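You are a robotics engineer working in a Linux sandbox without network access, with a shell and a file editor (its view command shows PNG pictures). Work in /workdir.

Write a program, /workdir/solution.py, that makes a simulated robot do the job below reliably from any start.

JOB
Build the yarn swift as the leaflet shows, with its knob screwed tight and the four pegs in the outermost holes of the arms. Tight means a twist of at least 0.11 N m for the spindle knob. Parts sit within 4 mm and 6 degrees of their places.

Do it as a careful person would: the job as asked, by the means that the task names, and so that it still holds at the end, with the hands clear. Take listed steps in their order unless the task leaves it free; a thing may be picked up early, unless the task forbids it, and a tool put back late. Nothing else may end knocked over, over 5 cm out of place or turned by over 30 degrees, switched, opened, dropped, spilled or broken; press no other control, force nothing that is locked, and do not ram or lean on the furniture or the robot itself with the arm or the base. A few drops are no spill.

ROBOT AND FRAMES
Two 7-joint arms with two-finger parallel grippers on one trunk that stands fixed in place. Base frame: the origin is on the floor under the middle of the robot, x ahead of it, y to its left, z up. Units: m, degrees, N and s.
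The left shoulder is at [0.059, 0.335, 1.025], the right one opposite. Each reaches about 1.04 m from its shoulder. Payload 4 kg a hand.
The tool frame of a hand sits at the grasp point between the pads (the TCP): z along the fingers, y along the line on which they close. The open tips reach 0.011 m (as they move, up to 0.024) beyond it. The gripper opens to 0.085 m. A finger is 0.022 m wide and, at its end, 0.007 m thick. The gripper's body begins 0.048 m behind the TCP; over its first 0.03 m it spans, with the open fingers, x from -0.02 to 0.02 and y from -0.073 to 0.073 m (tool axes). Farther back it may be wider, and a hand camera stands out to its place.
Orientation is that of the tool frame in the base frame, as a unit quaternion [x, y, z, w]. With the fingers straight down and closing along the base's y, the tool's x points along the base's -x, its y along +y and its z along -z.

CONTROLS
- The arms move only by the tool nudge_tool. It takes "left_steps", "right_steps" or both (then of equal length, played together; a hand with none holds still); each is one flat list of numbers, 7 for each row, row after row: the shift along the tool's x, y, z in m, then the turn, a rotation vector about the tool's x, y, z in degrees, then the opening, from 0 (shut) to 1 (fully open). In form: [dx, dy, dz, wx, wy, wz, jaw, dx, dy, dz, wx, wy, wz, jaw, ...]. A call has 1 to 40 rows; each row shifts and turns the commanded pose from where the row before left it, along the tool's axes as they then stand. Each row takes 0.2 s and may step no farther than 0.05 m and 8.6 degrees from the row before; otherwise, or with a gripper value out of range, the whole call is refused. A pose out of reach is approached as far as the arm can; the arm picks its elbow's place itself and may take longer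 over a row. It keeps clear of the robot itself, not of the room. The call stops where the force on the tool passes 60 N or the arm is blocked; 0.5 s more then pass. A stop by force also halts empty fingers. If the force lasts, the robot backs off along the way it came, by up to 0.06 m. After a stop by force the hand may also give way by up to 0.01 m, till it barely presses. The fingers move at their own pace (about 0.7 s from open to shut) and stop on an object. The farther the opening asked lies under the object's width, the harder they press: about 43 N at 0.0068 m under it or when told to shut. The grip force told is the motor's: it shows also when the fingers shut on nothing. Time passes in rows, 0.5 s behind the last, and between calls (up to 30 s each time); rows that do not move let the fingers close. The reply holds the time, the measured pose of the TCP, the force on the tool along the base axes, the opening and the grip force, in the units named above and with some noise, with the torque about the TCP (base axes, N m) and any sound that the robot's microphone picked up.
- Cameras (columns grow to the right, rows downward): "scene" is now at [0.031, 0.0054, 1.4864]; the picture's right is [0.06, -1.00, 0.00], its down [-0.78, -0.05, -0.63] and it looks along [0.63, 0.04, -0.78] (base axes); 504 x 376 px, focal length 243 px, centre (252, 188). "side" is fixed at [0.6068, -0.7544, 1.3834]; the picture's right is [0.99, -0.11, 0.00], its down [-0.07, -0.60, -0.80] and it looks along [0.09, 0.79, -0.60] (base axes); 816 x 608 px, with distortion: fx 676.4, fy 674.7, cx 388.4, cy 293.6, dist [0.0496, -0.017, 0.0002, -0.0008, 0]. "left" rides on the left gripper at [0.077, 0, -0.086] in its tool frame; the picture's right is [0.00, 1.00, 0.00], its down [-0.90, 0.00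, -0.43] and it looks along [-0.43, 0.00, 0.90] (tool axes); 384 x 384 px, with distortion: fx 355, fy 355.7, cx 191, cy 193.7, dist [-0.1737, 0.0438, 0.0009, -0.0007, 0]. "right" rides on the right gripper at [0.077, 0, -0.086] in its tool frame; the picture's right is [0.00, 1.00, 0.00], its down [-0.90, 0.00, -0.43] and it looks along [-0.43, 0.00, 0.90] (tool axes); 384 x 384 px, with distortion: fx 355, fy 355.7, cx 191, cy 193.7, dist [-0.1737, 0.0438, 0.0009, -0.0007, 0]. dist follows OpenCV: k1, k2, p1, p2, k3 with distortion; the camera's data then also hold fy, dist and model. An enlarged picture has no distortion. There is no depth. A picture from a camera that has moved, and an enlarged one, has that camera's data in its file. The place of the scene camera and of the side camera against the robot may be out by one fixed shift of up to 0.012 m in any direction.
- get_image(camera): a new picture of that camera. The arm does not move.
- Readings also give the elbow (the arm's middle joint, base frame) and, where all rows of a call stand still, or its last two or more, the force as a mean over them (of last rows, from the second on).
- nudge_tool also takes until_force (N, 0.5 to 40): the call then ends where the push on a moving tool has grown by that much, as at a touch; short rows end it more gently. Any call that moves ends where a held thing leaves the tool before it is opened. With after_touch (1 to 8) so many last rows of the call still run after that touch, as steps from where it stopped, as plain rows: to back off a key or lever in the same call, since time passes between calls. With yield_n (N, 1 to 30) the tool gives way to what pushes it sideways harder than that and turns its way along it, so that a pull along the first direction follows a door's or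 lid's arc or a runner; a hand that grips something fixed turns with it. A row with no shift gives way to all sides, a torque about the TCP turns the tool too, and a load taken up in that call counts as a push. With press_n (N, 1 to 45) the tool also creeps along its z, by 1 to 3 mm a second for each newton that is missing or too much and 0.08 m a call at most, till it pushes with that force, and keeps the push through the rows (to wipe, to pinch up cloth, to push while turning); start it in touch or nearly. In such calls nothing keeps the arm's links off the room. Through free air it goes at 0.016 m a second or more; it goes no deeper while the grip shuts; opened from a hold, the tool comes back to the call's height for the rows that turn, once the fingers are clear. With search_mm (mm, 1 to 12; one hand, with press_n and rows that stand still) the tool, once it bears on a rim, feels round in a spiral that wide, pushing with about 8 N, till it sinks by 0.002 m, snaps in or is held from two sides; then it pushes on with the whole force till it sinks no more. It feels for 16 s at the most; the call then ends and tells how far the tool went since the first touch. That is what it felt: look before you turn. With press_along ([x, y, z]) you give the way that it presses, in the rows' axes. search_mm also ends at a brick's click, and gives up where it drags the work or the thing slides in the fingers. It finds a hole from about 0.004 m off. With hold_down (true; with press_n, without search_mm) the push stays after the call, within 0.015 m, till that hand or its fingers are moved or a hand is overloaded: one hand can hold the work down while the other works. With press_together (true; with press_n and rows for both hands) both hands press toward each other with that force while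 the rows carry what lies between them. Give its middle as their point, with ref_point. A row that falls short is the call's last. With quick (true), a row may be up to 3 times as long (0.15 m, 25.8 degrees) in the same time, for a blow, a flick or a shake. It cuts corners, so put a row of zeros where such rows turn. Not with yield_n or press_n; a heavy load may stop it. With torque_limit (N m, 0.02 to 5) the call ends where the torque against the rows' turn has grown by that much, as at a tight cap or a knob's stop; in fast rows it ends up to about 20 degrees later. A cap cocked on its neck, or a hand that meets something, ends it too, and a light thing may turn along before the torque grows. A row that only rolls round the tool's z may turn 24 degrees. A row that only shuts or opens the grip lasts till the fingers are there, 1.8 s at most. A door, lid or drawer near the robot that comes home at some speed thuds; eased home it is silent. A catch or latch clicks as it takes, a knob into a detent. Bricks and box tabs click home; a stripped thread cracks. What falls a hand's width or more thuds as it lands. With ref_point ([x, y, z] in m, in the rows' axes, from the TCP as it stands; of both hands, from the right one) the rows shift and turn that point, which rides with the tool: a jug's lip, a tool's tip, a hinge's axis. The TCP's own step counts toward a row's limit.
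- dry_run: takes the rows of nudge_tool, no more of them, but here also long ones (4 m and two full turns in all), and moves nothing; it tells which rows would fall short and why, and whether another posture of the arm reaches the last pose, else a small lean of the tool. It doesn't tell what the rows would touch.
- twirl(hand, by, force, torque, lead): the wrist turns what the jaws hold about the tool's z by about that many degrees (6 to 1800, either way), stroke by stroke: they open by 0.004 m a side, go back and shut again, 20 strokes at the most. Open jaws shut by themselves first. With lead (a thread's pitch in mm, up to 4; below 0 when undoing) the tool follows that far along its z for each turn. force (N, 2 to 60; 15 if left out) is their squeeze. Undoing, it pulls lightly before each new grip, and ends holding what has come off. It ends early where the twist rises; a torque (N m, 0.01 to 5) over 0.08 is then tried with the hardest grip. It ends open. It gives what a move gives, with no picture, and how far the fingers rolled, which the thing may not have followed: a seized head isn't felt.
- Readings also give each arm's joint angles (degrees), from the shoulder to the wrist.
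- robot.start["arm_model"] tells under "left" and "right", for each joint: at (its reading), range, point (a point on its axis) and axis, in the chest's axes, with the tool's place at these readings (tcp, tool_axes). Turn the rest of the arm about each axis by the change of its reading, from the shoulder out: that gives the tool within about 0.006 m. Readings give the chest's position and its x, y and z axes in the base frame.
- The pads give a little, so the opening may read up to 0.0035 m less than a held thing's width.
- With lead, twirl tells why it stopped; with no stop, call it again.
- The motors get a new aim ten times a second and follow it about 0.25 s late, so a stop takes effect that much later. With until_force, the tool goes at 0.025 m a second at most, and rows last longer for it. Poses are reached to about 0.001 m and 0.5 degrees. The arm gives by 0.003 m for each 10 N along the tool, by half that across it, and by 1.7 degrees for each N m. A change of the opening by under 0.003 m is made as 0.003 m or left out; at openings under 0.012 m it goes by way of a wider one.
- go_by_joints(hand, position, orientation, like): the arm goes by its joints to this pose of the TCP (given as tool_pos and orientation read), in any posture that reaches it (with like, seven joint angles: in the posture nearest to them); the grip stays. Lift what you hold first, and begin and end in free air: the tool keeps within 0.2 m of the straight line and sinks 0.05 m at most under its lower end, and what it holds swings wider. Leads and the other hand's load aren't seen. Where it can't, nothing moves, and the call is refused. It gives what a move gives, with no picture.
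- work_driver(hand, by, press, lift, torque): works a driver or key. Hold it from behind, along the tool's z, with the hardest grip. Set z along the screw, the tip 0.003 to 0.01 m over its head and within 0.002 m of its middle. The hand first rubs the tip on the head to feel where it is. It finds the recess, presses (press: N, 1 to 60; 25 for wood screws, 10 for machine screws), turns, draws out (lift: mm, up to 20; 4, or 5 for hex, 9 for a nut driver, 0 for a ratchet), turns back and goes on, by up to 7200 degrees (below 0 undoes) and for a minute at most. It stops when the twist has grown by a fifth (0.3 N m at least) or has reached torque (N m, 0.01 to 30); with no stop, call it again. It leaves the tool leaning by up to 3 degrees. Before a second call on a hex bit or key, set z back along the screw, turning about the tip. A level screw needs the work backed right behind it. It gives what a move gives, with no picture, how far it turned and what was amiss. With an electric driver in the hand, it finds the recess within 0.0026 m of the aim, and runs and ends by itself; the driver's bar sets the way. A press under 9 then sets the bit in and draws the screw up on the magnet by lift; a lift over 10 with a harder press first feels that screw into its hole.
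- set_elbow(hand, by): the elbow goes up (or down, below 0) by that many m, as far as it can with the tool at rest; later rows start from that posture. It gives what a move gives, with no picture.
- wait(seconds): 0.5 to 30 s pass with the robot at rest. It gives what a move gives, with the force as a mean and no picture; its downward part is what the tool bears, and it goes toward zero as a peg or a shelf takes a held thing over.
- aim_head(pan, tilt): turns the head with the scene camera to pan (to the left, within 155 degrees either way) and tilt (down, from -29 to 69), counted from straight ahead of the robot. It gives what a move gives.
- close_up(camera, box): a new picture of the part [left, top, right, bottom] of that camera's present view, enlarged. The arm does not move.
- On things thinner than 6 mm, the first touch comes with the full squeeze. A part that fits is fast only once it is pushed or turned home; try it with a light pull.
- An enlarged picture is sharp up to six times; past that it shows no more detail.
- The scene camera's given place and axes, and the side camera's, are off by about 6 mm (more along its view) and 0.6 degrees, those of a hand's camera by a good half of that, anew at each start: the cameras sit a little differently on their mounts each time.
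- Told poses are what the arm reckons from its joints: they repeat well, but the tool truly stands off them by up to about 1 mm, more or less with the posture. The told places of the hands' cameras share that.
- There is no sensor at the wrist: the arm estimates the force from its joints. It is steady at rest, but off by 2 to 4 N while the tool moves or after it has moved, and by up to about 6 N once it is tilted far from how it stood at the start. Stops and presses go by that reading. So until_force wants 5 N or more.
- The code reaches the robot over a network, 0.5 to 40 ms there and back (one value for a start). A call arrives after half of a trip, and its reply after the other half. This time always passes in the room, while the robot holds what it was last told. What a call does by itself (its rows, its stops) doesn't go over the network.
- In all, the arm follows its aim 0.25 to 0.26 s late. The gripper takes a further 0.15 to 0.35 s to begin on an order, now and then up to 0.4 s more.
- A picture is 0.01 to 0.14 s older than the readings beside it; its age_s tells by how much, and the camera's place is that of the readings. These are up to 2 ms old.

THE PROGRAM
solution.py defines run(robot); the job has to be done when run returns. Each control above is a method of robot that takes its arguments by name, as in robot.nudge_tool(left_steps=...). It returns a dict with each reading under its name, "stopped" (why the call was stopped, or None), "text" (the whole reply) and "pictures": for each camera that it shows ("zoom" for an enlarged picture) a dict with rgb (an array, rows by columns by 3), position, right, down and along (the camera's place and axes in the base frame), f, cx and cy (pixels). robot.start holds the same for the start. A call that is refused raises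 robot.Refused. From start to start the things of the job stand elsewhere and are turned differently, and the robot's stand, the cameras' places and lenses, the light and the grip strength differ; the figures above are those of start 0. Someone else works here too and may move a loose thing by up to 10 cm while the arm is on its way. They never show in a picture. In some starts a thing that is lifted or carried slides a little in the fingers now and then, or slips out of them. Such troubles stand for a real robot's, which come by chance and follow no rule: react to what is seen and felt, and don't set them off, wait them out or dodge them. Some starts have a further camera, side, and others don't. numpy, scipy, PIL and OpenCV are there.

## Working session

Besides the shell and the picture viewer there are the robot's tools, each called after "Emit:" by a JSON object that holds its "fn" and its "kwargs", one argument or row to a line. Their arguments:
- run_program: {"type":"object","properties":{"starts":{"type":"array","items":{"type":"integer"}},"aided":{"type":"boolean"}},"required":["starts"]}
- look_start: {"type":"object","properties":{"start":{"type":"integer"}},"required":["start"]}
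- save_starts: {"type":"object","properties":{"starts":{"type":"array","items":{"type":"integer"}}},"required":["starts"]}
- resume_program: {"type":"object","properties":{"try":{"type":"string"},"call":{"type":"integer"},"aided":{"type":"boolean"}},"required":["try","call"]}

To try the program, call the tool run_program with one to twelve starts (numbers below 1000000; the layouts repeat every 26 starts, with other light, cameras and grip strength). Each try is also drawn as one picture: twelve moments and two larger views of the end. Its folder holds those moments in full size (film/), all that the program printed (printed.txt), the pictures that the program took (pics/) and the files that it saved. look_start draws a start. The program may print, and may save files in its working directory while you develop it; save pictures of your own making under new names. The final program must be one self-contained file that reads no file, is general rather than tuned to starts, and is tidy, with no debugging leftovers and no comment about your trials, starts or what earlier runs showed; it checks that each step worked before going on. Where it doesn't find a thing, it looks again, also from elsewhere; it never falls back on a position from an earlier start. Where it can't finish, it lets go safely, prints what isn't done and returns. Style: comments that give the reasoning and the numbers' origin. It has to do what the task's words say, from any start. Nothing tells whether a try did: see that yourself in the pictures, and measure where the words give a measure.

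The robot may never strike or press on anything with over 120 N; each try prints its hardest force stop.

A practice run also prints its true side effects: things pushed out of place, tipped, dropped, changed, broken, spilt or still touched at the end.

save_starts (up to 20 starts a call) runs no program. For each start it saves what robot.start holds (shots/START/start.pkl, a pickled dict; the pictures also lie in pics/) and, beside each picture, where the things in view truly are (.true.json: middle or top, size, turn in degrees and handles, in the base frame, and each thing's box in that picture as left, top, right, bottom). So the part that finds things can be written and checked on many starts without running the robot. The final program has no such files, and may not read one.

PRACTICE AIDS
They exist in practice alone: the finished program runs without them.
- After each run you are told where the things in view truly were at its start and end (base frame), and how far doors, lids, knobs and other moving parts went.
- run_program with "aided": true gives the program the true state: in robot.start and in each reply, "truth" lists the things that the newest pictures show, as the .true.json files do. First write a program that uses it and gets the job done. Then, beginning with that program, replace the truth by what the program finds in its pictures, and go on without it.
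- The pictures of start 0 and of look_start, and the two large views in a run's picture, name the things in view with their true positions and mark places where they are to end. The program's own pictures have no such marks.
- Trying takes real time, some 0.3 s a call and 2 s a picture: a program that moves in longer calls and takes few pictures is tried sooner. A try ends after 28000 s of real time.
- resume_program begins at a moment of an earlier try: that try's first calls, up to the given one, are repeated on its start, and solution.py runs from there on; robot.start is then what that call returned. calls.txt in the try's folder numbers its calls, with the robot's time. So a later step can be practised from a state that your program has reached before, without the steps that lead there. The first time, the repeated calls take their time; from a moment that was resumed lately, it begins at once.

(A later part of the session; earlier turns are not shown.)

```bash
cd /workdir; wc -l src/*.py; cat src/a_parts.py
```

```text
  334 src/a_parts.py
  290 src/b_vision.py
  185 src/c_hand.py
  114 src/d_table.py
  342 src/e_handler.py
  304 src/f_builder.py
 1569 total
"""Builds the yarn swift in the order of its leaflet.

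Spindle foot, cross foot, spacer, washer, arm with its notch up, arm with its notch down, washer,
knob, four pegs. Every part goes through the same round: find it by its colour from above, fit a
model of its edges to closer pictures, grip it where the hand has room, measure how it lies in the
fingers, and measure its place on the swift with the same camera, so that the camera's errors
cancel. Lengths are in metres and angles in degrees.
"""
import functools
import itertools

import cv2
import numpy as np
from scipy.spatial.transform import Rotation

X, Y, Z = np.eye(3)
TABLE = 0.74    # the height of the table top, measured by touch
BOARD = 0.006    # thickness of the two boards that the parts are laid out on


class Trouble(Exception):
    """A step did not work out; it may be tried again."""


# ---------------------------------------------------------------------------------- geometry

def turn(vector):
    return Rotation.from_rotvec(vector, degrees=True).as_matrix()


def turn_vector(matrix):
    return Rotation.from_matrix(matrix).as_rotvec(degrees=True)


def norm(vectors):
    return np.linalg.norm(vectors, axis=-1)


def unit(vectors):
    return vectors / (norm(vectors)[..., None] + 1e-12)


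def wrap(angle, period):
    return (angle + period / 2) % period - period / 2


def bearing(vector):
    return np.degrees(np.arctan2(vector[1], vector[0]))


def heading(angle):
    return turn(angle * Z) @ X


def between(a, b):
    """The shortest turn that takes direction a to direction b."""
    axis = np.cross(a, b)
    return turn(unit(axis) * np.degrees(np.arctan2(norm(axis), a @ b)))


def tool_axes(azimuth, lean):
    """Fingers down, the camera's side facing azimuth, the fingertips leaning that way by lean."""
    return turn(azimuth * Z) @ turn(-lean * Y) @ np.diag([1.0, -1.0, -1.0])


class Pose:
    """A place p and axes R (as columns)."""

    def __init__(self, p, R=np.eye(3)):
        self.p, self.R = np.array(p, float), R

    def __mul__(self, other):
        return Pose(self.outer(other.p), self.R @ other.R)

    def inverse(self):
        return Pose(-self.p @ self.R, self.R.T)

    def outer(self, points):
        return np.asarray(points) @ self.R.T + self.p

    def inner(self, points):
        return (np.asarray(points) - self.p) @ self.R

    def shifted(self, by):
        return Pose(self.p + by, self.R)

    def turned(self, matrix, about):
        return Pose(about + matrix @ (self.p - about), matrix @ self.R)


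def blend(a, b, share):
    """The pose part of the way from a to b."""
    return Pose(a.p + share * (b.p - a.p), a.R @ turn(share * turn_vector(a.R.T @ b.R)))


def lattice(low, high, pitch):
    axes = [np.linspace(a, b, int(np.ceil((b - a) / pitch)) + 1) for a, b in zip(low, high)]
    return np.stack(np.meshgrid(*axes, indexing='ij'), -1).reshape(-1, len(axes))


# ------------------------------------------------------------------------------ edge models
# An edge sample is a row: point (3), tangent (3), whether it shows (0 or 1), and which side is
# the brighter one (+1 or -1, or 0 where that depends on the background).

def line(a, b, count, shows=True, side=0):
    a, b = np.array(a, float), np.array(b, float)
    points = a + (np.arange(count)[:, None] + 0.5) / count * (b - a)
    return np.column_stack([points, np.tile([*unit(b - a), shows, side], (count, 1))])


def spokes(count):
    angles = (np.arange(count) + 0.5) * 2 * np.pi / count
    return np.column_stack([np.cos(angles), np.sin(angles), np.zeros(count)])


def circle(centre, radius, count, shows=True):
    out = spokes(count)
    return np.column_stack([centre + radius * out, np.cross(Z, out), np.ones(count) * shows,
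                            np.zeros(count)])


def rim(eye, height, up, radius, fillet, count):
    """The rim at the upper (up = 1) or lower end of a cylinder round the z axis.

    A sharp rim shows unless both of its faces look away. A rounded one shows only as an outline,
    which lies one fillet radius off the fillet's centre line, square to the line of sight.
    """
    out = spokes(count)
    edges = circle((height - up * fillet) * Z, radius - fillet, count)
    sight = eye - edges[:, :3]
    cap, wall = up * sight[:, 2] > 0, (sight * out).sum(1) > fillet
    edges[:, 6] = cap != wall if fillet else cap | wall
    across = unit(np.cross(edges[:, 3:6], sight))
    edges[:, :3] += fillet * across * np.sign(across @ (up * Z) + (across * out).sum(1))[:, None]
    return edges


def bore(eye, x, low, high, radius, count):
    """Both mouths of a hole along z; the far one as far as it shows through the near one."""
    near, far = (high, low) if eye[2] > low else (low, high)
    mouth, back = circle([x, 0, near], radius, count), circle([x, 0, far], radius, count)
    through = back[:, :3] + (eye - back[:, :3]) * (near - far) / (eye[2] - far)
    back[:, 6] = norm(through[:, :2] - [x, 0]) < radius
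    mouth[:, 6] = not low < eye[2] < high
    return np.vstack([mouth, back])


def flanks(eye, low, high, radius, count):
    """The two straight outlines of a cylinder round the z axis."""
    distance = max(norm(eye[:2]), radius)
    half = np.degrees(np.arccos(radius / distance))
    feet = [radius * heading(bearing(eye) + s * half) for s in (1, -1)]
    return np.vstack([line(f + low * Z, f + high * Z, count, half > 20) for f in feet])


def placed(edges, pose):
    return np.column_stack([pose.outer(edges[:, :3]), edges[:, 3:6] @ pose.R.T, edges[:, 6:]])


# ------------------------------------------------------------------------------------ parts
# The sizes are those of the kit, measured in close pictures and by the gripper's opening.

class Bar:
    """A wooden bar: x along it, z toward the open side of the half lap in its middle."""
    HOLE = 0.0048
    tenon = 0.0

    def __init__(self, name, colour, length, width, height, holes=()):
        self.name, self.colour, self.holes = name, colour, holes
        self.length, self.width, self.height = length, width, height
        self.half = np.array([length, width, height]) / 2
        self.body = lattice(-self.half, self.half, 0.006)

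    def edges(self, eye):
        a, b, c = self.half
        up = 1 if eye[2] > 0 else -1
        edges = []
        for s in (1, -1):
            # Where a side face is in sight, the outline is that face's far edge.
            level = -up if s * eye[1] > b else up
            for end in (1, -1):
                edges.append(line([end * (b + 0.002), s * b, level * c],
                                  [end * (a - 0.002), s * b, level * c], int(a / 0.005)))
            middle = min(level * c, 0)
            edges.append(line([0.003 - b, s * b, middle], [b - 0.003, s * b, middle], 6))
            level = -up if s * eye[0] > a else up
            edges.append(line([s * a, 0.003 - b, level * c], [s * a, b - 0.003, level * c], 10))
            # The lap's shoulder, or the seam behind it: both are darker toward the middle.
            lap = s * (b + 0.0005)
            edges.append(line([lap, 0.003 - b, up * c], [lap, b - 0.003, up * c], 10 + 4 * up,
                              side=-s * up))
        for x in self.holes:
            edges.append(bore(eye, x, -c, c if x else 0, self.HOLE, 16 if x else 32))
        return np.vstack(edges)


class Round:
    """A turned part: z along its axis, upward as it is built in."""

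    def __init__(self, name, colour, width, height, bore=0.0, fillet=0.0, tenon=0.0):
        self.name, self.colour, self.width, self.height = name, colour, width, height
        self.bore, self.fillet, self.tenon = bore, fillet, tenon
        self.half = np.array([width, width, height]) / 2
        levels = lattice([-height / 2], [height / 2], 0.006) * Z
        disc = np.vstack([spokes(20), spokes(8) / 2, 0 * Z]) * width / 2
        self.body = (levels[:, None] + disc).reshape(-1, 3)

    def edges(self, eye):
        radius, _, c = self.half
        edges = [rim(eye, c, 1, radius, self.fillet, 48), rim(eye, -c, -1, radius, 0, 48),
                 flanks(eye, -c, c - self.fillet, radius, int(self.height / 0.004))]
        if self.bore:    # its mouths are chamfered by 0.6 mm
            edges += [bore(eye, 0, 0.0006 - c, c - 0.0006, self.bore, 20),
                      circle(np.sign(eye[2]) * c * Z, self.bore + 0.0006, 20, abs(eye[2]) > c)]
        if self.tenon:    # from steeply above, the shoulder hides it
            edges.append(flanks(eye, -c - self.tenon, -c - 0.004, 0.0045, 12))
            edges[-1][:, 6] *= eye[2] < 0.8 * norm(eye[:2])
        return np.vstack(edges)


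class Tip:
    """The spindle's end: a flat of 6.2 mm, chamfered out to the 8 mm thread."""

    @staticmethod
    def edges(eye):
        return np.vstack([circle(0 * Z, 0.0031, 32), rim(eye, -0.002, 1, 0.004, 0.0002, 32)])


FOOT = Bar('spindle foot', 'dark wood', 0.26, 0.036, 0.024)
CROSS = Bar('cross foot', 'dark wood', 0.26, 0.036, 0.024, holes=(0,))
ARM = Bar('arm', 'light wood', 0.34, 0.030, 0.018,
          holes=(0, 0.095, -0.095, 0.125, -0.125, 0.155, -0.155))
RACK = Bar('peg rack', 'light wood', 0.21, 0.030, 0.017)
UNSEEN = Bar('whatever a fingertip has met', None, 0.022, 0.007, 0.002)
SPACER = Round('spacer', 'dark wood', 0.034, 0.030, bore=0.0046)
WASHER = Round('washer', 'white', 0.032, 0.006, bore=0.0046)
KNOB = Round('knob', 'black', 0.030, 0.022, fillet=0.004)
PEG = Round('peg', 'purple', 0.016, 0.074, fillet=0.0036, tenon=0.016)
SPINDLE = 0.086    # the spindle's tip over the middle of its foot
KIT = {FOOT: 1, CROSS: 1, ARM: 2, SPACER: 1, WASHER: 2, KNOB: 1, PEG: 4}
FOOT.body = np.vstack([FOOT.body, lattice([-0.003, -0.003, 0], [0.003, 0.003, SPINDLE], 0.006)])
PEG.body = np.vstack([PEG.body, lattice([-0.003, -0.003, -0.053], [0.003, 0.003, -0.041], 0.006)])


class Part:
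    """A part as last seen. Its trust is the share of its edges that the picture bore out."""

    def __init__(self, kind, pose, trust=1.0):
        self.kind, self.pose, self.trust = kind, pose, trust

    @property
    def points(self):
        return self.pose.outer(self.kind.body)

    @property
    def yaw(self):
        return bearing(self.pose.R[:, 0])

    @property
    def flipped(self):
        return isinstance(self.kind, Bar) and self.pose.R[2, 2] < 0

    @property
    def tilt(self):
        return np.degrees(np.arccos(min(abs(self.pose.R[2, 2]), 1)))

    def levelled(self):
        """The same, with a tilt taken out that is within the error of measuring it."""
        axis = self.pose.R[:, 2]
        level = self.pose.turned(between(axis, np.sign(axis[2]) * Z), self.pose.p)
        slight = self.tilt < min(6, np.degrees(0.003 / self.kind.half.max()))
        return Part(self.kind, level, self.trust) if slight else self


# ---------------------------------------------------------------------------------- gripper

CAMERA = Pose([0.077, 0, -0.086], turn(-25.5 * Y) @ turn(90 * Z))    # as stated, in the tool frame
WIDEST = 0.085
LET_GO = 0.016    # by how much the fingers open to let go of a part


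def reach(opening):
    """How far the fingertips stand out beyond the TCP. They swing on links of 57 mm."""
    return 0.024 - 0.0572 + np.sqrt(0.0572 ** 2 - (opening / 2 - 0.006) ** 2)


def finger_boxes(opening):
    """Pad, its backing and the links of both fingers, as (low corner, high corner)."""
    w, e = opening / 2, reach(opening)
    one = np.array([[[-0.011, w, e - 0.0375], [0.011, w + 0.007, e]],
                    [[-0.011, w + 0.004, e - 0.0375], [0.011, w + 0.014, e - 0.009]],
                    [[-0.02, w, e - 0.075], [0.02, w + 0.031, e - 0.036]]])
    return np.vstack([one, np.sort(one * [1, -1, 1], axis=1)])


# The gripper's body, the wrist with the box on its back, and the camera.
BODY_BOXES = np.array([[[-0.02, -0.073, -0.078], [0.02, 0.073, -0.048]],
                       [[-0.04, -0.066, -0.10], [0.04, 0.066, -0.07]],
                       [[-0.065, -0.05, -0.30], [0.06, 0.05, -0.10]],
                       [[0.05, -0.024, -0.125], [0.10, 0.024, -0.075]]])


def gripper_boxes(*openings):
    return np.vstack([*map(finger_boxes, openings), BODY_BOXES])


def lowest(tool, boxes):
    """The height of the lowest corner of boxes that ride on the tool."""
    return tool.p[2] + (boxes * tool.R[2]).min(1).sum(1).min()


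def clearance(frame, boxes, points):
    """How near boxes that ride on a frame come to the points."""
    q = frame.inner(points)
    q = q[norm(q - q.clip(boxes.min((0, 1)), boxes.max((0, 1)))) < 0.03]
    return norm(q - q.clip(boxes[:, :1], boxes[:, 1:])).min(initial=0.03)


def pad_edges(opening):
    """What the hand's own camera sees of the pads: the grey side of each, and its far outline."""
    e = reach(opening)
    root, tip = e - 0.0375, e - 0.0037    # the rounded corners hide the last 3.7 mm
    edges = []
    for s in (1, -1):
        face, inner, outer = s * (opening / 2 + np.array([0, 0.00155, 0.0066]))
        a, b = inner + s * 0.0008, outer - s * 0.0008
        edges += [line([0.011, inner, e - 0.007], [0.011, inner, root + 0.002], 20, side=s),
                  line([0.011, outer, e - 0.02], [0.011, outer, root + 0.004], 10, side=-s),
                  line([0.011, a, tip], [0.011, b, tip], 12),
                  line([0.011, a, root], [0.011, b, root], 8, side=s),
                  line([-0.011, face, e - 0.007], [-0.011, face, root + 0.001], 20, side=-s),
                  line([-0.011, face + s * 0.0005, root], [-0.011, face + s * 0.003, root], 8,
                       side=-s)]
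    return np.vstack(edges)
```

```bash
cd /workdir; cat src/b_vision.py
```

```text
# ----------------------------------------------------------------------------------- vision

# Colours as (log G, log R/G, log B/G) less those of the table top in the same picture, which
# takes out exposure and colour cast. They are medians over many pictures; second entries are the
# same surface in shade. Brightness scatters four to five times as much as hue.
COLOURS = [('table', (0, 0, 0)), ('table', (-0.45, 0, 0)),
           ('floor', (-0.45, 0.11, 0.03)),
           ('light wood', (-0.25, 0.17, -0.23)), ('light wood', (-0.55, 0.2, -0.28)),
           ('dark wood', (-1.0, 0.27, -0.14)), ('dark wood', (-1.45, 0.22, -0.08)),
           ('white', (0.15, -0.07, 0.13)), ('white', (-0.15, -0.07, 0.13)),
           ('purple', (-0.85, 0.39, 0.7)), ('purple', (-1.4, 0.33, 0.6)),
           ('board', (-0.85, -0.13, 0.21)),
           ('black', (-1.4, -0.07, 0.19))]
COLOUR_SCATTER = np.array([0.22, 0.045, 0.06])
# Nearer than this is the robot's own base; farther, the leaflet, whose pictures pass for any part but a peg.
NEAREST, FARTHEST = 0.49, 0.88


class View:
    """An undistorted picture from a hand's camera, with that camera's place."""

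    def __init__(self, picture, tool, mount, opening, held=None):
        self.rgb = picture['rgb'].astype(np.float32)
        self.focal = picture['f']
        self.centre = np.array([picture['cx'], picture['cy']]) - 0.5
        self.size = np.array(self.rgb.shape[1::-1])
        self.tool, self.camera, self.opening, self.held = tool, tool * mount, opening, held
        self.labels = self.white = None

    def project(self, points):
        q = self.camera.inner(points)
        return self.focal * q[..., :2] / np.maximum(q[..., 2:], 1e-3) + self.centre

    def framed(self, points, margin=3):
        pixels = self.project(points)
        return ((pixels > margin) & (pixels < self.size - 1 - margin)).all(-1)

    def shows(self, part):
        return np.mean(self.framed(part.points) & ~self.hidden(part.points)) > 0.9

    def overlaps(self, part, other):
        """Whether the middle of part lies on other in this picture."""
        return norm(self.project(other.points) - self.project(part.pose.p)).min() < 6

    def hidden(self, points, by_held=True):
        """Which points lie behind the fingers, or behind what they hold."""
        blocks = [(self.tool, low - 0.0005, high + 0.0005)
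                  for low, high in finger_boxes(self.opening)]
        if self.held and by_held:
            half = self.held.kind.half + 0.001
            blocks.append((self.tool * self.held.pose, -half, half))
        result = np.zeros(len(points), bool)
        for frame, low, high in blocks:
            eye = frame.inner(self.camera.p)
            sight = frame.inner(points) - eye + 1e-9
            a, b = (low - eye) / sight, (high - eye) / sight
            enters, leaves = np.minimum(a, b).max(1), np.maximum(a, b).min(1)
            result |= (enters < np.minimum(leaves, 1)) & (leaves > 0)
        return result

    def mask(self, colour):
        """The pixels that show the given colour; for None, those not covered by the fingers."""
        if self.labels is None:
            grid = np.indices(self.rgb.shape[:2]).reshape(2, -1).T[:, ::-1]
            rays = np.column_stack([(grid - self.centre) / self.focal, np.ones(len(grid))])
            free = ~self.hidden(self.camera.outer(rays)).reshape(self.rgb.shape[:2])
            self.free = cv2.erode(free.astype(np.uint8), np.ones((5, 5))) > 0
            red, green, blue = np.log(cv2.GaussianBlur(self.rgb, (0, 0), 0.7) + 4).transpose(2, 0, 1)
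            tone = np.dstack([green, red - green, blue - green])
            if self.white is None:    # from high above, the table makes up most of the brighter half
                self.white = np.median(tone[self.free & (green > np.median(green[self.free]))], 0)
            self.labels = np.argmin([norm((tone - self.white - c) / COLOUR_SCATTER) for _, c in COLOURS], 0)
        wanted = np.array([colour in (name, None) for name, _ in COLOURS])
        return (wanted[self.labels] & self.free).astype(np.float32)

    def coloured(self, part):
        """The share of a part's place in this picture that has the part's colour."""
        points = part.points[self.framed(part.points) & ~self.hidden(part.points)]
        column, row = np.rint(self.project(points)).astype(int).T
        return self.mask(part.kind.colour)[row, column].sum() / max(len(points), 1)

    def from_above(self, image, plane, pitch, shape):
        """Resamples an image of this view onto a grid that starts at the origin of plane."""
        local = self.camera.inverse() * plane
        lens = np.array([[self.focal, 0, self.centre[0]], [0, self.focal, self.centre[1]], Z])
        warp = lens @ np.column_stack([local.R[:, :2] * pitch, local.p])
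        return cv2.warpPerspective(image, warp, shape, flags=cv2.INTER_LINEAR | cv2.WARP_INVERSE_MAP)

    def across(self, edges, span):
        """Edge strength along each sample's normal, in half pixels from -span to span."""
        pixels = self.project(edges[:, :3])
        along = unit(self.project(edges[:, :3] + 1e-4 * edges[:, 3:6]) - pixels)
        normal = along[:, ::-1] * [1, -1]
        steps = np.arange(-span - 1, span + 1.1, 0.5)
        profile = 0
        for aside in (-1.5, 0, 1.5):
            q = np.float32((pixels + aside * along)[:, None] + steps[:, None] * normal[:, None])
            profile += cv2.remap(self.rgb, q[..., 0], q[..., 1], cv2.INTER_CUBIC,
                                 borderMode=cv2.BORDER_REPLICATE) / 3
        change = profile[:, 4:] - profile[:, :-4]
        level = (profile[:, 4:] + profile[:, :-4]).mean(2) / 2
        side = edges[:, 7:]
        strength = np.where(side == 0, norm(change) / np.sqrt(3), change.mean(2) * side).clip(0)
        return pixels, normal, strength, strength / (level + 20)


def fit(views, model, scatter, usable):
    """Fits a model's edges to pictures.

    model(x, view) gives the edge samples for the parameters x, which are expected within about
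    scatter of zero; usable(points, view) tells which samples are in sight. Returns x and the
    support: the share of samples that end on a clear edge.
    """
    scatter = np.array(scatter, float)
    random = np.random.default_rng(0)
    u = np.zeros(len(scatter))    # x in units of scatter
    for search in (1.0, 0.25, 0, 0):
        samples, slopes, slack = [], [], []
        for view in views:
            edges = model(u * scatter, view)
            keep = (edges[:, 6] > 0) & view.framed(edges[:, :3]) & usable(edges[:, :3], view)
            if keep.any():
                pixels, normal, *_ = view.across(edges[keep], 0)
                moved = [view.project(model(u * scatter + step, view)[keep, :3]) - pixels
                         for step in 0.01 * np.diag(scatter)]
                # A sample that jumps has changed over from one edge to another, and tells nothing.
                slopes.append(100 * ((np.array(moved) * normal).sum(2) * (norm(moved) < 1)).T)
                samples.append((view, edges[keep]))
                # Rims are polygons and corners a little rounded: 0.25 mm of slack, or a pixel.
                slack.append(np.maximum(1, 0.00025 * view.focal / norm(edges[keep, :3] - view.camera.p)))
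        if sum(map(len, slack)) < 16:
            return u * scatter, 0.0
        slopes, slack = np.vstack(slopes), np.concatenate(slack)
        sway = np.percentile(norm(slopes), 80)
        span = int(np.clip(3 * search * sway, 3 * slack.max() + 1, 80))
        strength, contrast = map(np.vstack, zip(*[v.across(e, span)[2:] for v, e in samples]))
        step = best_step(contrast, slopes, u, search, sway, random) if search else 0 * u
        offsets, clear = nearest_edges(strength, contrast, slopes @ step, slack)
        for _ in range(6):    # least squares in which stray edges lose their weight
            weight = clear * (2 / slack / (1 + (1.5 * (offsets - slopes @ step) / slack) ** 2)) ** 2
            step = np.linalg.solve(slopes.T * weight @ slopes + np.eye(len(u)),
                                   slopes.T @ (weight * offsets) - u)
        u = u + step
    return u * scatter, np.mean((abs(offsets - slopes @ step) < slack) & (clear > 0.25))


def best_step(contrast, slopes, u, search, sway, random):
    """A random search, from coarse to fine, for the step that puts most samples on edges."""
    count, width = contrast.shape
    best = np.zeros((1, len(u)))
    for spread in search * 1.3 * 0.45 ** np.arange(5):
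        score = cv2.GaussianBlur(np.float32(contrast.clip(0, 0.25)), (0, 1),
                                 max(1.5, 0.3 * spread * sway))
        score = np.pad(score / (score.max() + 1e-6), ((0, 0), (1, 1)))
        tries = best[random.integers(len(best), size=1200)]
        tries = np.vstack([best, tries + spread * random.standard_normal(tries.shape)])
        columns = np.rint(2 * tries @ slopes.T + (width + 1) / 2).astype(int).clip(0, width + 1)
        merit = score[np.arange(count), columns].mean(1) - 0.004 * ((u + tries) ** 2).sum(1)
        best = tries[np.argsort(-merit)[:20]]
    return best[0]


def nearest_edges(strength, contrast, expected, slack):
    """For each sample, where the strong edge next to its expected offset lies, and how clear."""
    rows, last = np.arange(len(strength)), strength.shape[1] - 1
    offsets = (np.arange(last + 1) - last / 2) / 2
    peaks = np.zeros_like(strength)
    peaks[:, 1:-1] = strength[:, 1:-1] * (strength[:, 1:-1] >= np.maximum(strength[:, :-2], strength[:, 2:]))
    near = np.exp(-0.5 * ((offsets - expected[:, None]) / (1.5 * slack[:, None])) ** 2)
    at = (peaks * near).argmax(1).clip(1, last - 1)
    a, b, c = (strength[rows, at + i] for i in (-1, 0, 1))
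    fraction = ((c - a) / np.maximum(2 * b - a - c, 1e-6)).clip(-1, 1) / 4
    return offsets[at] + fraction, (contrast[rows, at] / 0.15).clip(0, 1) ** 2


def fit_part(views, part, shift, tilt, frame=np.eye(3), pivot=None, held=False):
    """A part's pose made exact. It may have been out by shift along the axes of frame, and by tilt
    round them at the pivot. A held part's pose is in the tool frame."""
    def pose(x):
        about = part.pose.p if pivot is None else pivot
        return part.pose.turned(turn(frame @ x[3:]), about).shifted(frame @ x[:3])

    def model(x, view):
        place = view.tool * pose(x) if held else pose(x)
        return placed(part.kind.edges(place.inner(view.camera.p)), place)

    scatter = np.concatenate([np.ones(3) * shift, np.ones(3) * tilt])
    x, support = fit(views, model, scatter, lambda points, view: ~view.hidden(points, not held))
    return Part(part.kind, pose(x), support)


def refit(views, part, shift=0.003):
    """Fits a part that is at rest, and keeps a bar that lies flat so."""
    tilt = 0.01 if isinstance(part.kind, Bar) and part.tilt < 0.1 else 2
    return fit_part(views, part, shift, [tilt, tilt, 1.5])


def settle(views, part):
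    """Fits a part that may have been dropped or pushed about: it may lean on something, lie on its
    side, or lie higher than the table, which is nearer along the line of sight."""
    best = refit(views, part, 0.004)
    if best.trust > 0.75 and part.tilt < 45:
        return best
    postures = [part.pose.R]
    if part.kind is PEG and part.tilt > 45:
        postures.append(part.pose.R @ turn(180 * X))
    elif part.kind in (SPACER, WASHER, KNOB):
        postures += [turn(tilt * way) for tilt, count in ((20, 6), (50, 12), (90, 12)) for way in spokes(count)]
    sight = between(Z, unit(views[0].camera.p - part.pose.p))
    for axes in postures:
        rough = fit_part(views, Part(part.kind, Pose(part.pose.p, axes)), [0.004, 0.004, 0.015], 6, sight)
        best = max(best, rough, key=lambda found: found.trust + 0.05 * (found.tilt < 6))
    return best


def fit_mount(views):
    """Where the camera truly sits on the hand, from how the finger pads look to it.

    It may be some 3 mm and 0.3 degrees off its stated place, and each opening 0.2 mm off its reading.
    """
    def mount(x):
        return Pose(CAMERA.p + x[:3], turn(x[3:6]) @ CAMERA.R)

    def model(x, view):
        pads = pad_edges(view.opening + x[6 + views.index(view)])
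        return placed(pads, view.camera * mount(x).inverse())

    x, support = fit(views, model, [0.003] * 3 + [0.3] * 3 + [0.0002] * len(views),
                     lambda points, view: True)
    return mount(x), support


def patches(view, colour, heights, length, width, yaws):
    """Centres and yaws of footprints of one size that have this colour at all the heights."""
    pitch = min(0.003, width / 8)
    count = int(0.66 / pitch)
    inner = (round(length / pitch) | 1, round(width / pitch) | 1)
    outer = (inner[0] + 6, inner[1] + 6)
    share = np.prod(inner) / np.prod(outer)
    image = np.dstack([view.mask(colour), view.mask(None)])
    found = []
    for yaw in yaws:
        plane = Pose(view.camera.p * (X + Y), turn(yaw * Z)) * Pose(-pitch * count / 2 * (X + Y))
        plan = np.min([view.from_above(image, plane.shifted(h * Z), pitch, (count, count))
                       for h in heights], 0)
        inside, whole = cv2.blur(plan, inner), cv2.blur(plan, outer)
        around = (whole[..., 0] - share * inside[..., 0]) / (1 - share)
        # Filled with the colour and with little of it around; what is out of sight counts half.
        score = (inside[..., 0] + (1 - inside[..., 1]) / 2 - around) * (inside[..., 1] > 0.6)
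        rows, columns = np.nonzero((score > 0.5) & (score >= cv2.dilate(score, np.ones((7, 7)))))
        found += [(score[r, c], plane.outer([c * pitch, r * pitch, 0]), yaw)
                  for r, c in zip(rows, columns)]
    kept = []
    for _, centre, yaw in sorted(found, key=lambda f: -f[0]):
        room = np.array([length, width]) * 0.75
        if not any((abs(Pose(c, turn(y * Z)).inner(centre)[:2]) < room).all() for c, y in kept):
            kept.append((centre, yaw))
    return kept


def find_bars(view, choices, enlarge):
    """The bars that a view from high above shows. Which of the choices (kind, roll) each one is
    shows only in an enlarged picture of its lap."""
    model = choices[0][0]
    found = []
    for centre, yaw in patches(view, model.colour, (TABLE + 0.008, TABLE + model.height),
                               model.length, model.width, range(0, 180, 3)):
        guess = Pose(centre + (TABLE + 0.004 + model.height / 2) * Z, turn(yaw * Z))
        lap = enlarge(guess.outer([[-0.04, 0, 0], [0.04, 0, 0]]))
        fits = [refit([view, lap], Part(kind, guess * Pose(0 * Z, turn(roll * X))), 0.004)
                for kind, roll in choices]
        bar = max(fits, key=lambda bar: refit([lap], bar, 0.001).trust)
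        found.append(bar if bar.trust > 0.6 else settle([view, lap], bar))
    return found


def spot_rounds(view, kind):
    """Rough guesses at the turned parts of one kind that a view from high above shows."""
    # Pegs stand in their rack, washers lie on posts, the others on a board or on the table.
    bottom = TABLE + (0.022 if kind is PEG else 0.014 if kind is WASHER else 0.003)
    side = 0.85 * kind.width    # a square of about the circle's area
    spots = patches(view, kind.colour, (bottom + 0.003, bottom + kind.height - 0.003), side, side, [0])
    poses = [Pose(centre + (bottom + kind.height / 2) * Z) for centre, _ in spots]
    if kind is PEG:    # only a peg looks quite different when it has fallen over
        lying = patches(view, kind.colour, [TABLE + 0.011], kind.height, kind.width, range(0, 180, 6))
        poses += [Pose(centre + (TABLE + 0.011) * Z, turn(yaw * Z) @ turn(90 * Y)) for centre, yaw in lying]
    return [Part(kind, pose) for pose in poses
            if NEAREST < pose.p[0] and (pose.p[0] < FARTHEST or kind is PEG)]
```

```bash
cd /workdir; cat src/c_hand.py src/d_table.py
```

```text
# ------------------------------------------------------------------------------------ hands

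class Hand:
    """One arm: its readings, its aim, its camera and what it holds.

    The arm rounds its aim to whole millimetres and half degrees, and rows to 0.1 mm and 0.1
    degrees. So the aim is kept track of here, row by row, and moves end on the millimetre grid.
    """

    def __init__(self, robot, name):
        self.robot, self.name = robot, name
        self.side = 1 if name == 'left' else -1
        chest = Pose(robot.start['chest position'], np.transpose(robot.start['chest axes']))
        model = robot.start['arm_model'][name]
        shoulder, elbow, wrist = np.array(model['point'])[[1, 3, 5]]
        self.shoulder = chest.outer(shoulder)
        self.upper, self.lower = norm(elbow - shoulder), norm(wrist - elbow)
        self.wrist = -norm(model['tcp'] - wrist) * Z
        self.home = Pose([0.58, self.side * 0.4, TABLE + 0.29], tool_axes(0, 25))
        self.lens = robot.start['pictures'][name]
        self.mount, self.white, self.held, self.jaw = CAMERA, None, None, 1.0
        self.exact = False    # whether the aim is known exactly; a stop blurs it by about 0.1 degrees
        self.read(robot.start)

    def read(self, reply):
        """Takes in a reply. After a stop the arm's aim is the pose that it has reached."""
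        def reading(key):
            return np.array(reply[f'{self.name}_{key}'])

        self.pose = Pose(reading('tool_pos'), Rotation.from_quat(reading('orientation')).as_matrix())
        self.opening, self.joints = float(reading('opening')), reading('joint angles')
        self.stopped = reply.get('stopped')
        self.aim = self.pose
        if self.held and self.opening < self.held.kind.width - 0.004:
            self.held = None
            raise Trouble('it slipped out of the fingers')

    def call(self, control, **arguments):
        try:
            return getattr(self.robot, control)(**arguments)
        except self.robot.Refused as refusal:
            raise Trouble(f'{control} was refused: {refusal}') from None

    def swing(self, goal, like):
        """Goes to a pose by the joints, which also sets the aim exactly. If the arm won't, rows still do."""
        goal = Pose(goal.p.round(3), goal.R)
        try:
            reply = self.call('go_by_joints', hand=self.name, position=goal.p.tolist(), like=list(map(float, like)),
                              orientation=Rotation.from_matrix(goal.R).as_quat().tolist())
        except Trouble:
            return
        self.read(reply)
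        if self.stopped:
            raise Trouble(self.stopped)
        self.aim, self.exact = goal, True

    def rows(self, way, step, most_turn):
        """The rows that lead through some poses, each with the aim after it."""
        rows, aim = [], self.aim
        for goal in way:
            begin, goal = aim, Pose(goal.p.round(3), goal.R)
            angle = norm(turn_vector(begin.R.T @ goal.R))
            count = int(max(norm(goal.p - begin.p) / step, angle / most_turn)) + 1
            for i in range(count):
                change = aim.inverse() * blend(begin, goal, (i + 1) / count)
                shift, roll = change.p.round(4), turn_vector(change.R).round(1)
                aim = aim * Pose(shift, turn(roll))
                rows.append(([*shift, *roll, self.jaw], aim))
        return rows

    def steps(self, rows):
        return {f'{self.name}_steps': [float(value) for row, _ in rows for value in row]}

    def move(self, *way, step=0.035, **options):
        """Goes through some poses and comes to rest. With options, tells whether nothing stopped it."""
        rows, begin = self.rows([*way, way[-1], way[-1]], step, 7), self.aim.p
        for first in range(0, len(rows), 40):
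            batch = rows[first:first + 40]
            self.exact, exact = False, self.exact
            self.read(self.call('nudge_tool', **self.steps(batch), **options))
            if self.stopped and options:
                return False
            if self.stopped or norm(self.pose.p - batch[-1][1].p) > 0.008:
                raise Trouble(self.stopped or f'the {self.name} hand fell short of its aim')
            self.aim = batch[-1][1]
            self.exact = exact and norm(self.aim.p - begin) < 0.1    # 0.3 degrees of doubt make 0.5 mm
        return True

    def feel(self, goal, step=0.004):
        """Moves till it is there or touches something. The force reading is out by up to 4 N."""
        return self.move(goal, step=step, until_force=6)

    def search(self):
        """Feels round under a light push till what is held sinks, and follows it till it bears again."""
        self.exact = False
        self.read(self.call('nudge_tool', **self.steps([([0] * 7, self.aim)] * 2), press_n=4, search_mm=2,
                            press_along=(-Z @ self.pose.R).tolist()))

    def rise(self, by):
        self.move(self.aim.shifted(by * Z), step=0.02)

    def back_out(self):
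        """Lifts a part off the swift slowly: an arm that rocks back with a jerk throws its pegs out."""
        self.move(self.aim.shifted(0.02 * Z), step=0.002)

    def grip(self, opening):
        self.jaw = min(opening / WIDEST, 1.0)
        aim = self.aim
        self.read(self.call('nudge_tool', **self.steps([([0] * 6 + [self.jaw], aim)])))
        if self.stopped:
            self.exact = False
        else:
            self.aim = aim

    def release(self):
        width, self.held = self.held.kind.width, None
        self.grip(width + LET_GO)

    def twirl(self, **options):
        self.held, self.exact = None, False
        self.read(self.call('twirl', hand=self.name, **options))
        self.jaw = min(self.opening / WIDEST, 1.0)

    def strain(self, tool):
        """How awkward a pose is: 0 when easy, infinite when it or the air just over it is out of reach.
        The wrist bends by 117 degrees at most, and rolls by 175, part of which the arm's own turn uses up."""
        span = tool.outer(self.wrist) + 0.04 * Z - self.shoulder
        stretch = norm(span) / (self.upper + self.lower)
        azimuth = abs(bearing(np.cross(Z, tool.R[:, 1])))
        if not 0.3 < stretch < 0.98 or azimuth > 100:
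            return np.inf
        sag = np.arccos((span @ span + self.lower ** 2 - self.upper ** 2) / (2 * norm(span) * self.lower))
        forearm = np.cos(sag) * unit(span) + np.sin(sag) * unit(np.cross(span, np.cross(span, Z)))
        if forearm @ tool.R[:, 2] < np.cos(np.radians(112)):
            return np.inf
        return 30 * max(stretch - 0.9, 0) + azimuth / 90

    def can_reach(self, *way):
        reply = self.call('dry_run', **self.steps(self.rows(way, 1.0, 120)))
        return 'every row is in reach' in reply['text']

    def picture(self, box):
        picture = self.call('close_up', camera=self.name, box=[int(v) for v in box])['pictures']['zoom']
        return View(picture, self.pose, self.mount, self.opening, self.held)

    def look(self, points=None, margin=0.012):
        """A view of everything, or enlarged round some points. Past six times it gains nothing."""
        full = len(self.lens['rgb'])
        if points is None:
            return self.picture([0, 0, full, full])
        q = (self.pose * self.mount).inner(points).reshape(-1, 3)
        flat = (q[:, :2] / q[:, 2:].clip(0.01)).clip(-0.7, 0.7)
        pixels = self.lens['f'] * flat * (1 + self.lens['dist'][0] * norm(flat)[:, None] ** 2)
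        pixels = (pixels + [self.lens['cx'], self.lens['cy']]).clip(0, full)
        size = np.ptp(pixels, axis=0).max() + 2 * margin * self.lens['f'] / q[:, 2].mean()
        size = int(np.clip(size, full / 6, full))
        left, top = ((pixels.min(0) + pixels.max(0) - size) / 2).clip(0, full - size).astype(int)
        return self.picture([left, top, left + size, top + size])

    def calibrate(self):
        """Finds the camera's true place on the hand from the pads at two openings."""
        self.mount, views = CAMERA, []
        for opening in (0.05, 0.02):
            self.grip(opening)
            views.append(self.picture(np.array([1, 2, 5, 6]) * len(self.lens['rgb']) / 6))
        self.grip(WIDEST)
        self.mount, support = fit_mount(views)
        return support > 0.7

    def check_hold(self, *earlier, insist=True):
        """Measures how the held part lies in the fingers. The pads leave it free only to slide
        between them and to turn about the line on which they close. Returns the view."""
        view = self.look(self.pose.outer(self.held.points), 0.008)
        pitch = 1.5 if self.held.kind is WASHER else 4    # a washer's pitch hardly shows from above
        for views, slack in (([view, *earlier], 1), ([view], 1), ([view], 3)):
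            held = fit_part(views, self.held, np.array([2, 0.3, 2]) * slack / 1000,
                            [0.3, pitch * slack, 0.3], pivot=0 * Z, held=True)
            if held.trust > 0.6:
                self.held = held
                return view
        if insist:
            raise Trouble('it does not lie in the fingers as it should')
        return view


# ------------------------------------------------------------------------------------ table

MIDDLE = np.array([0.635, -0.03, TABLE])    # both hands reach this, the right one with upright fingers
LOWER_ARM, TOP = 4, 7    # where the lower arm and the knob come in the list of built parts
MAP, MAP_PITCH, MAP_SHAPE = Pose([0.4, -0.7, TABLE]), 0.005, (120, 280)


def cells(points):
    """The rows and columns of the map of the table in which points lie."""
    column, row = np.rint(MAP.inner(points)[:, :2] / MAP_PITCH).astype(int).clip(0, np.subtract(MAP_SHAPE, 1)).T
    return row, column


def distances(points):
    """How far each cell of the map is from the nearest of the points."""
    empty = np.ones(MAP_SHAPE[::-1], np.uint8)
    empty[cells(points)] = 0
    return MAP_PITCH * cv2.distanceTransform(empty, cv2.DIST_L2, 5)


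class Table:
    """What is known of the table: loose parts, built ones, other things in the way, and where it is bare."""

    def __init__(self):
        self.loose, self.built, self.fixtures, self.felt = [], [], [], []
        self.bare = np.zeros(MAP_SHAPE[::-1], np.float32)

    def obstacles(self, but=None):
        """Points on all that is known. The hands come from above, so the air under a thing counts too."""
        parts = self.loose + self.built + self.fixtures + self.felt
        points = np.vstack([np.empty((0, 3))] + [part.points for part in parts if part is not but])
        points = np.vstack([points - drop * Z for drop in (0, 0.025, 0.05, 0.075)])
        return points[points[:, 2] > TABLE]

    @property
    def arms(self):
        return [part for part in self.built if part.kind is ARM]

    def wanted(self, kind):
        return KIT[kind] - sum(part.kind is kind for part in self.built)

    def take_stock(self, view, enlarge, sought):
        """Brings the list of loose parts up to date, with a closer look at the kind that is sought.

        Of each kind it keeps as many as are still to be built in, the most trusted ones; a part that is
        no longer where it was loses trust.
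        """
        def piece_of(part, others):
            return any(view.overlaps(part, other) for other in others
                       if other.kind.colour == part.kind.colour)

        def note(part):
            if part.trust > 0.55 and view.coloured(part) > 0.4 and not piece_of(part, self.built + fresh):
                fresh.append(part.levelled())

        # The table's grain passes for light wood in places; parts of that colour are known anyway.
        wood = view.mask('table') + view.mask('light wood')
        self.bare = np.maximum(self.bare, view.from_above(wood, MAP, MAP_PITCH, MAP_SHAPE))
        fresh = []
        for choices in (((FOOT, 0), (CROSS, 180)), ((ARM, 0), (ARM, 180))):
            if any(self.wanted(kind) for kind, _ in choices):
                for bar in find_bars(view, choices, enlarge):
                    note(bar)
        for kind in filter(self.wanted, (SPACER, WASHER, KNOB, PEG)):
            # Most likely a part is where it was; seen aslant, a standing peg could pass for a lying one.
            for part in self.loose:
                if part.kind is kind and view.shows(part) and refit([view], part, 0.001).trust > 0.7:
                    note(refit([enlarge(part.points) if kind is sought else view], part))
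            for guess in spot_rounds(view, kind):
                if not piece_of(guess, self.built + fresh):
                    note(settle([enlarge(guess.points)], guess) if kind is sought else refit([view], guess))
        old = [Part(part.kind, part.pose, part.trust * (0.4 if view.shows(part) else 1))
               for part in self.loose if not piece_of(part, fresh)]
        ranked = sorted(fresh + old, key=lambda part: -part.trust)
        self.loose = [part for kind in KIT
                      for part in [p for p in ranked if p.kind is kind][:self.wanted(kind)]]

    def note_rack(self):
        """The rack is known by the row of pegs that stands in it."""
        pegs = np.array(sorted(part.pose.p.tolist() for part in self.loose if part.kind is PEG))
        if len(pegs) > 1:
            middle = [*pegs.mean(0)[:2], TABLE + BOARD + RACK.half[2]]
            self.fixtures.append(Part(RACK, Pose(middle, turn(bearing(pegs[-1] - pegs[0]) * Z))))

    def room(self, but=None):
        """The cells of the map that are bare table with nothing within 25 mm, once the part but is gone."""
        bare = cv2.medianBlur(np.uint8(self.bare > 0.5), 5) > 0
        if but:
            bare |= distances(but.points) < 0.02
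        return bare & (distances(self.obstacles(but)) > 0.025)

    def free_spots(self, footprint, radius, but=None):
        """The spots in easy reach, from the middle outward, where a footprint has room and nothing tall
        stands within the radius."""
        room, things = self.room(but), self.obstacles(but)
        spots = MIDDLE + lattice([-0.09, -0.46, 0], [0.12, 0.52, 0], MAP_PITCH)
        spots = spots[distances(things[things[:, 2] > TABLE + 0.05])[cells(spots)] > radius]
        for offset in footprint:
            spots = spots[room[cells(spots + offset)]]
        return spots[np.argsort(norm(spots - MIDDLE))]

    def move_swift(self, shift, angle=0.0, first=0):
        """Shifts the built parts, and turns them about the spindle from the given one upward."""
        for part in self.built:
            part.pose = part.pose.shifted(shift)
        for part in self.built[first:]:
            part.pose = part.pose.turned(turn(angle * Z), self.built[0].pose.p)

    def spin_arms(self, expected, found):
        """Takes note that the arms have spun, from where a point on them was expected and found."""
        hub = self.built[0].pose.p
        self.move_swift(0 * Z, wrap(bearing(found - hub) - bearing(expected - hub), 360), LOWER_ARM)
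```

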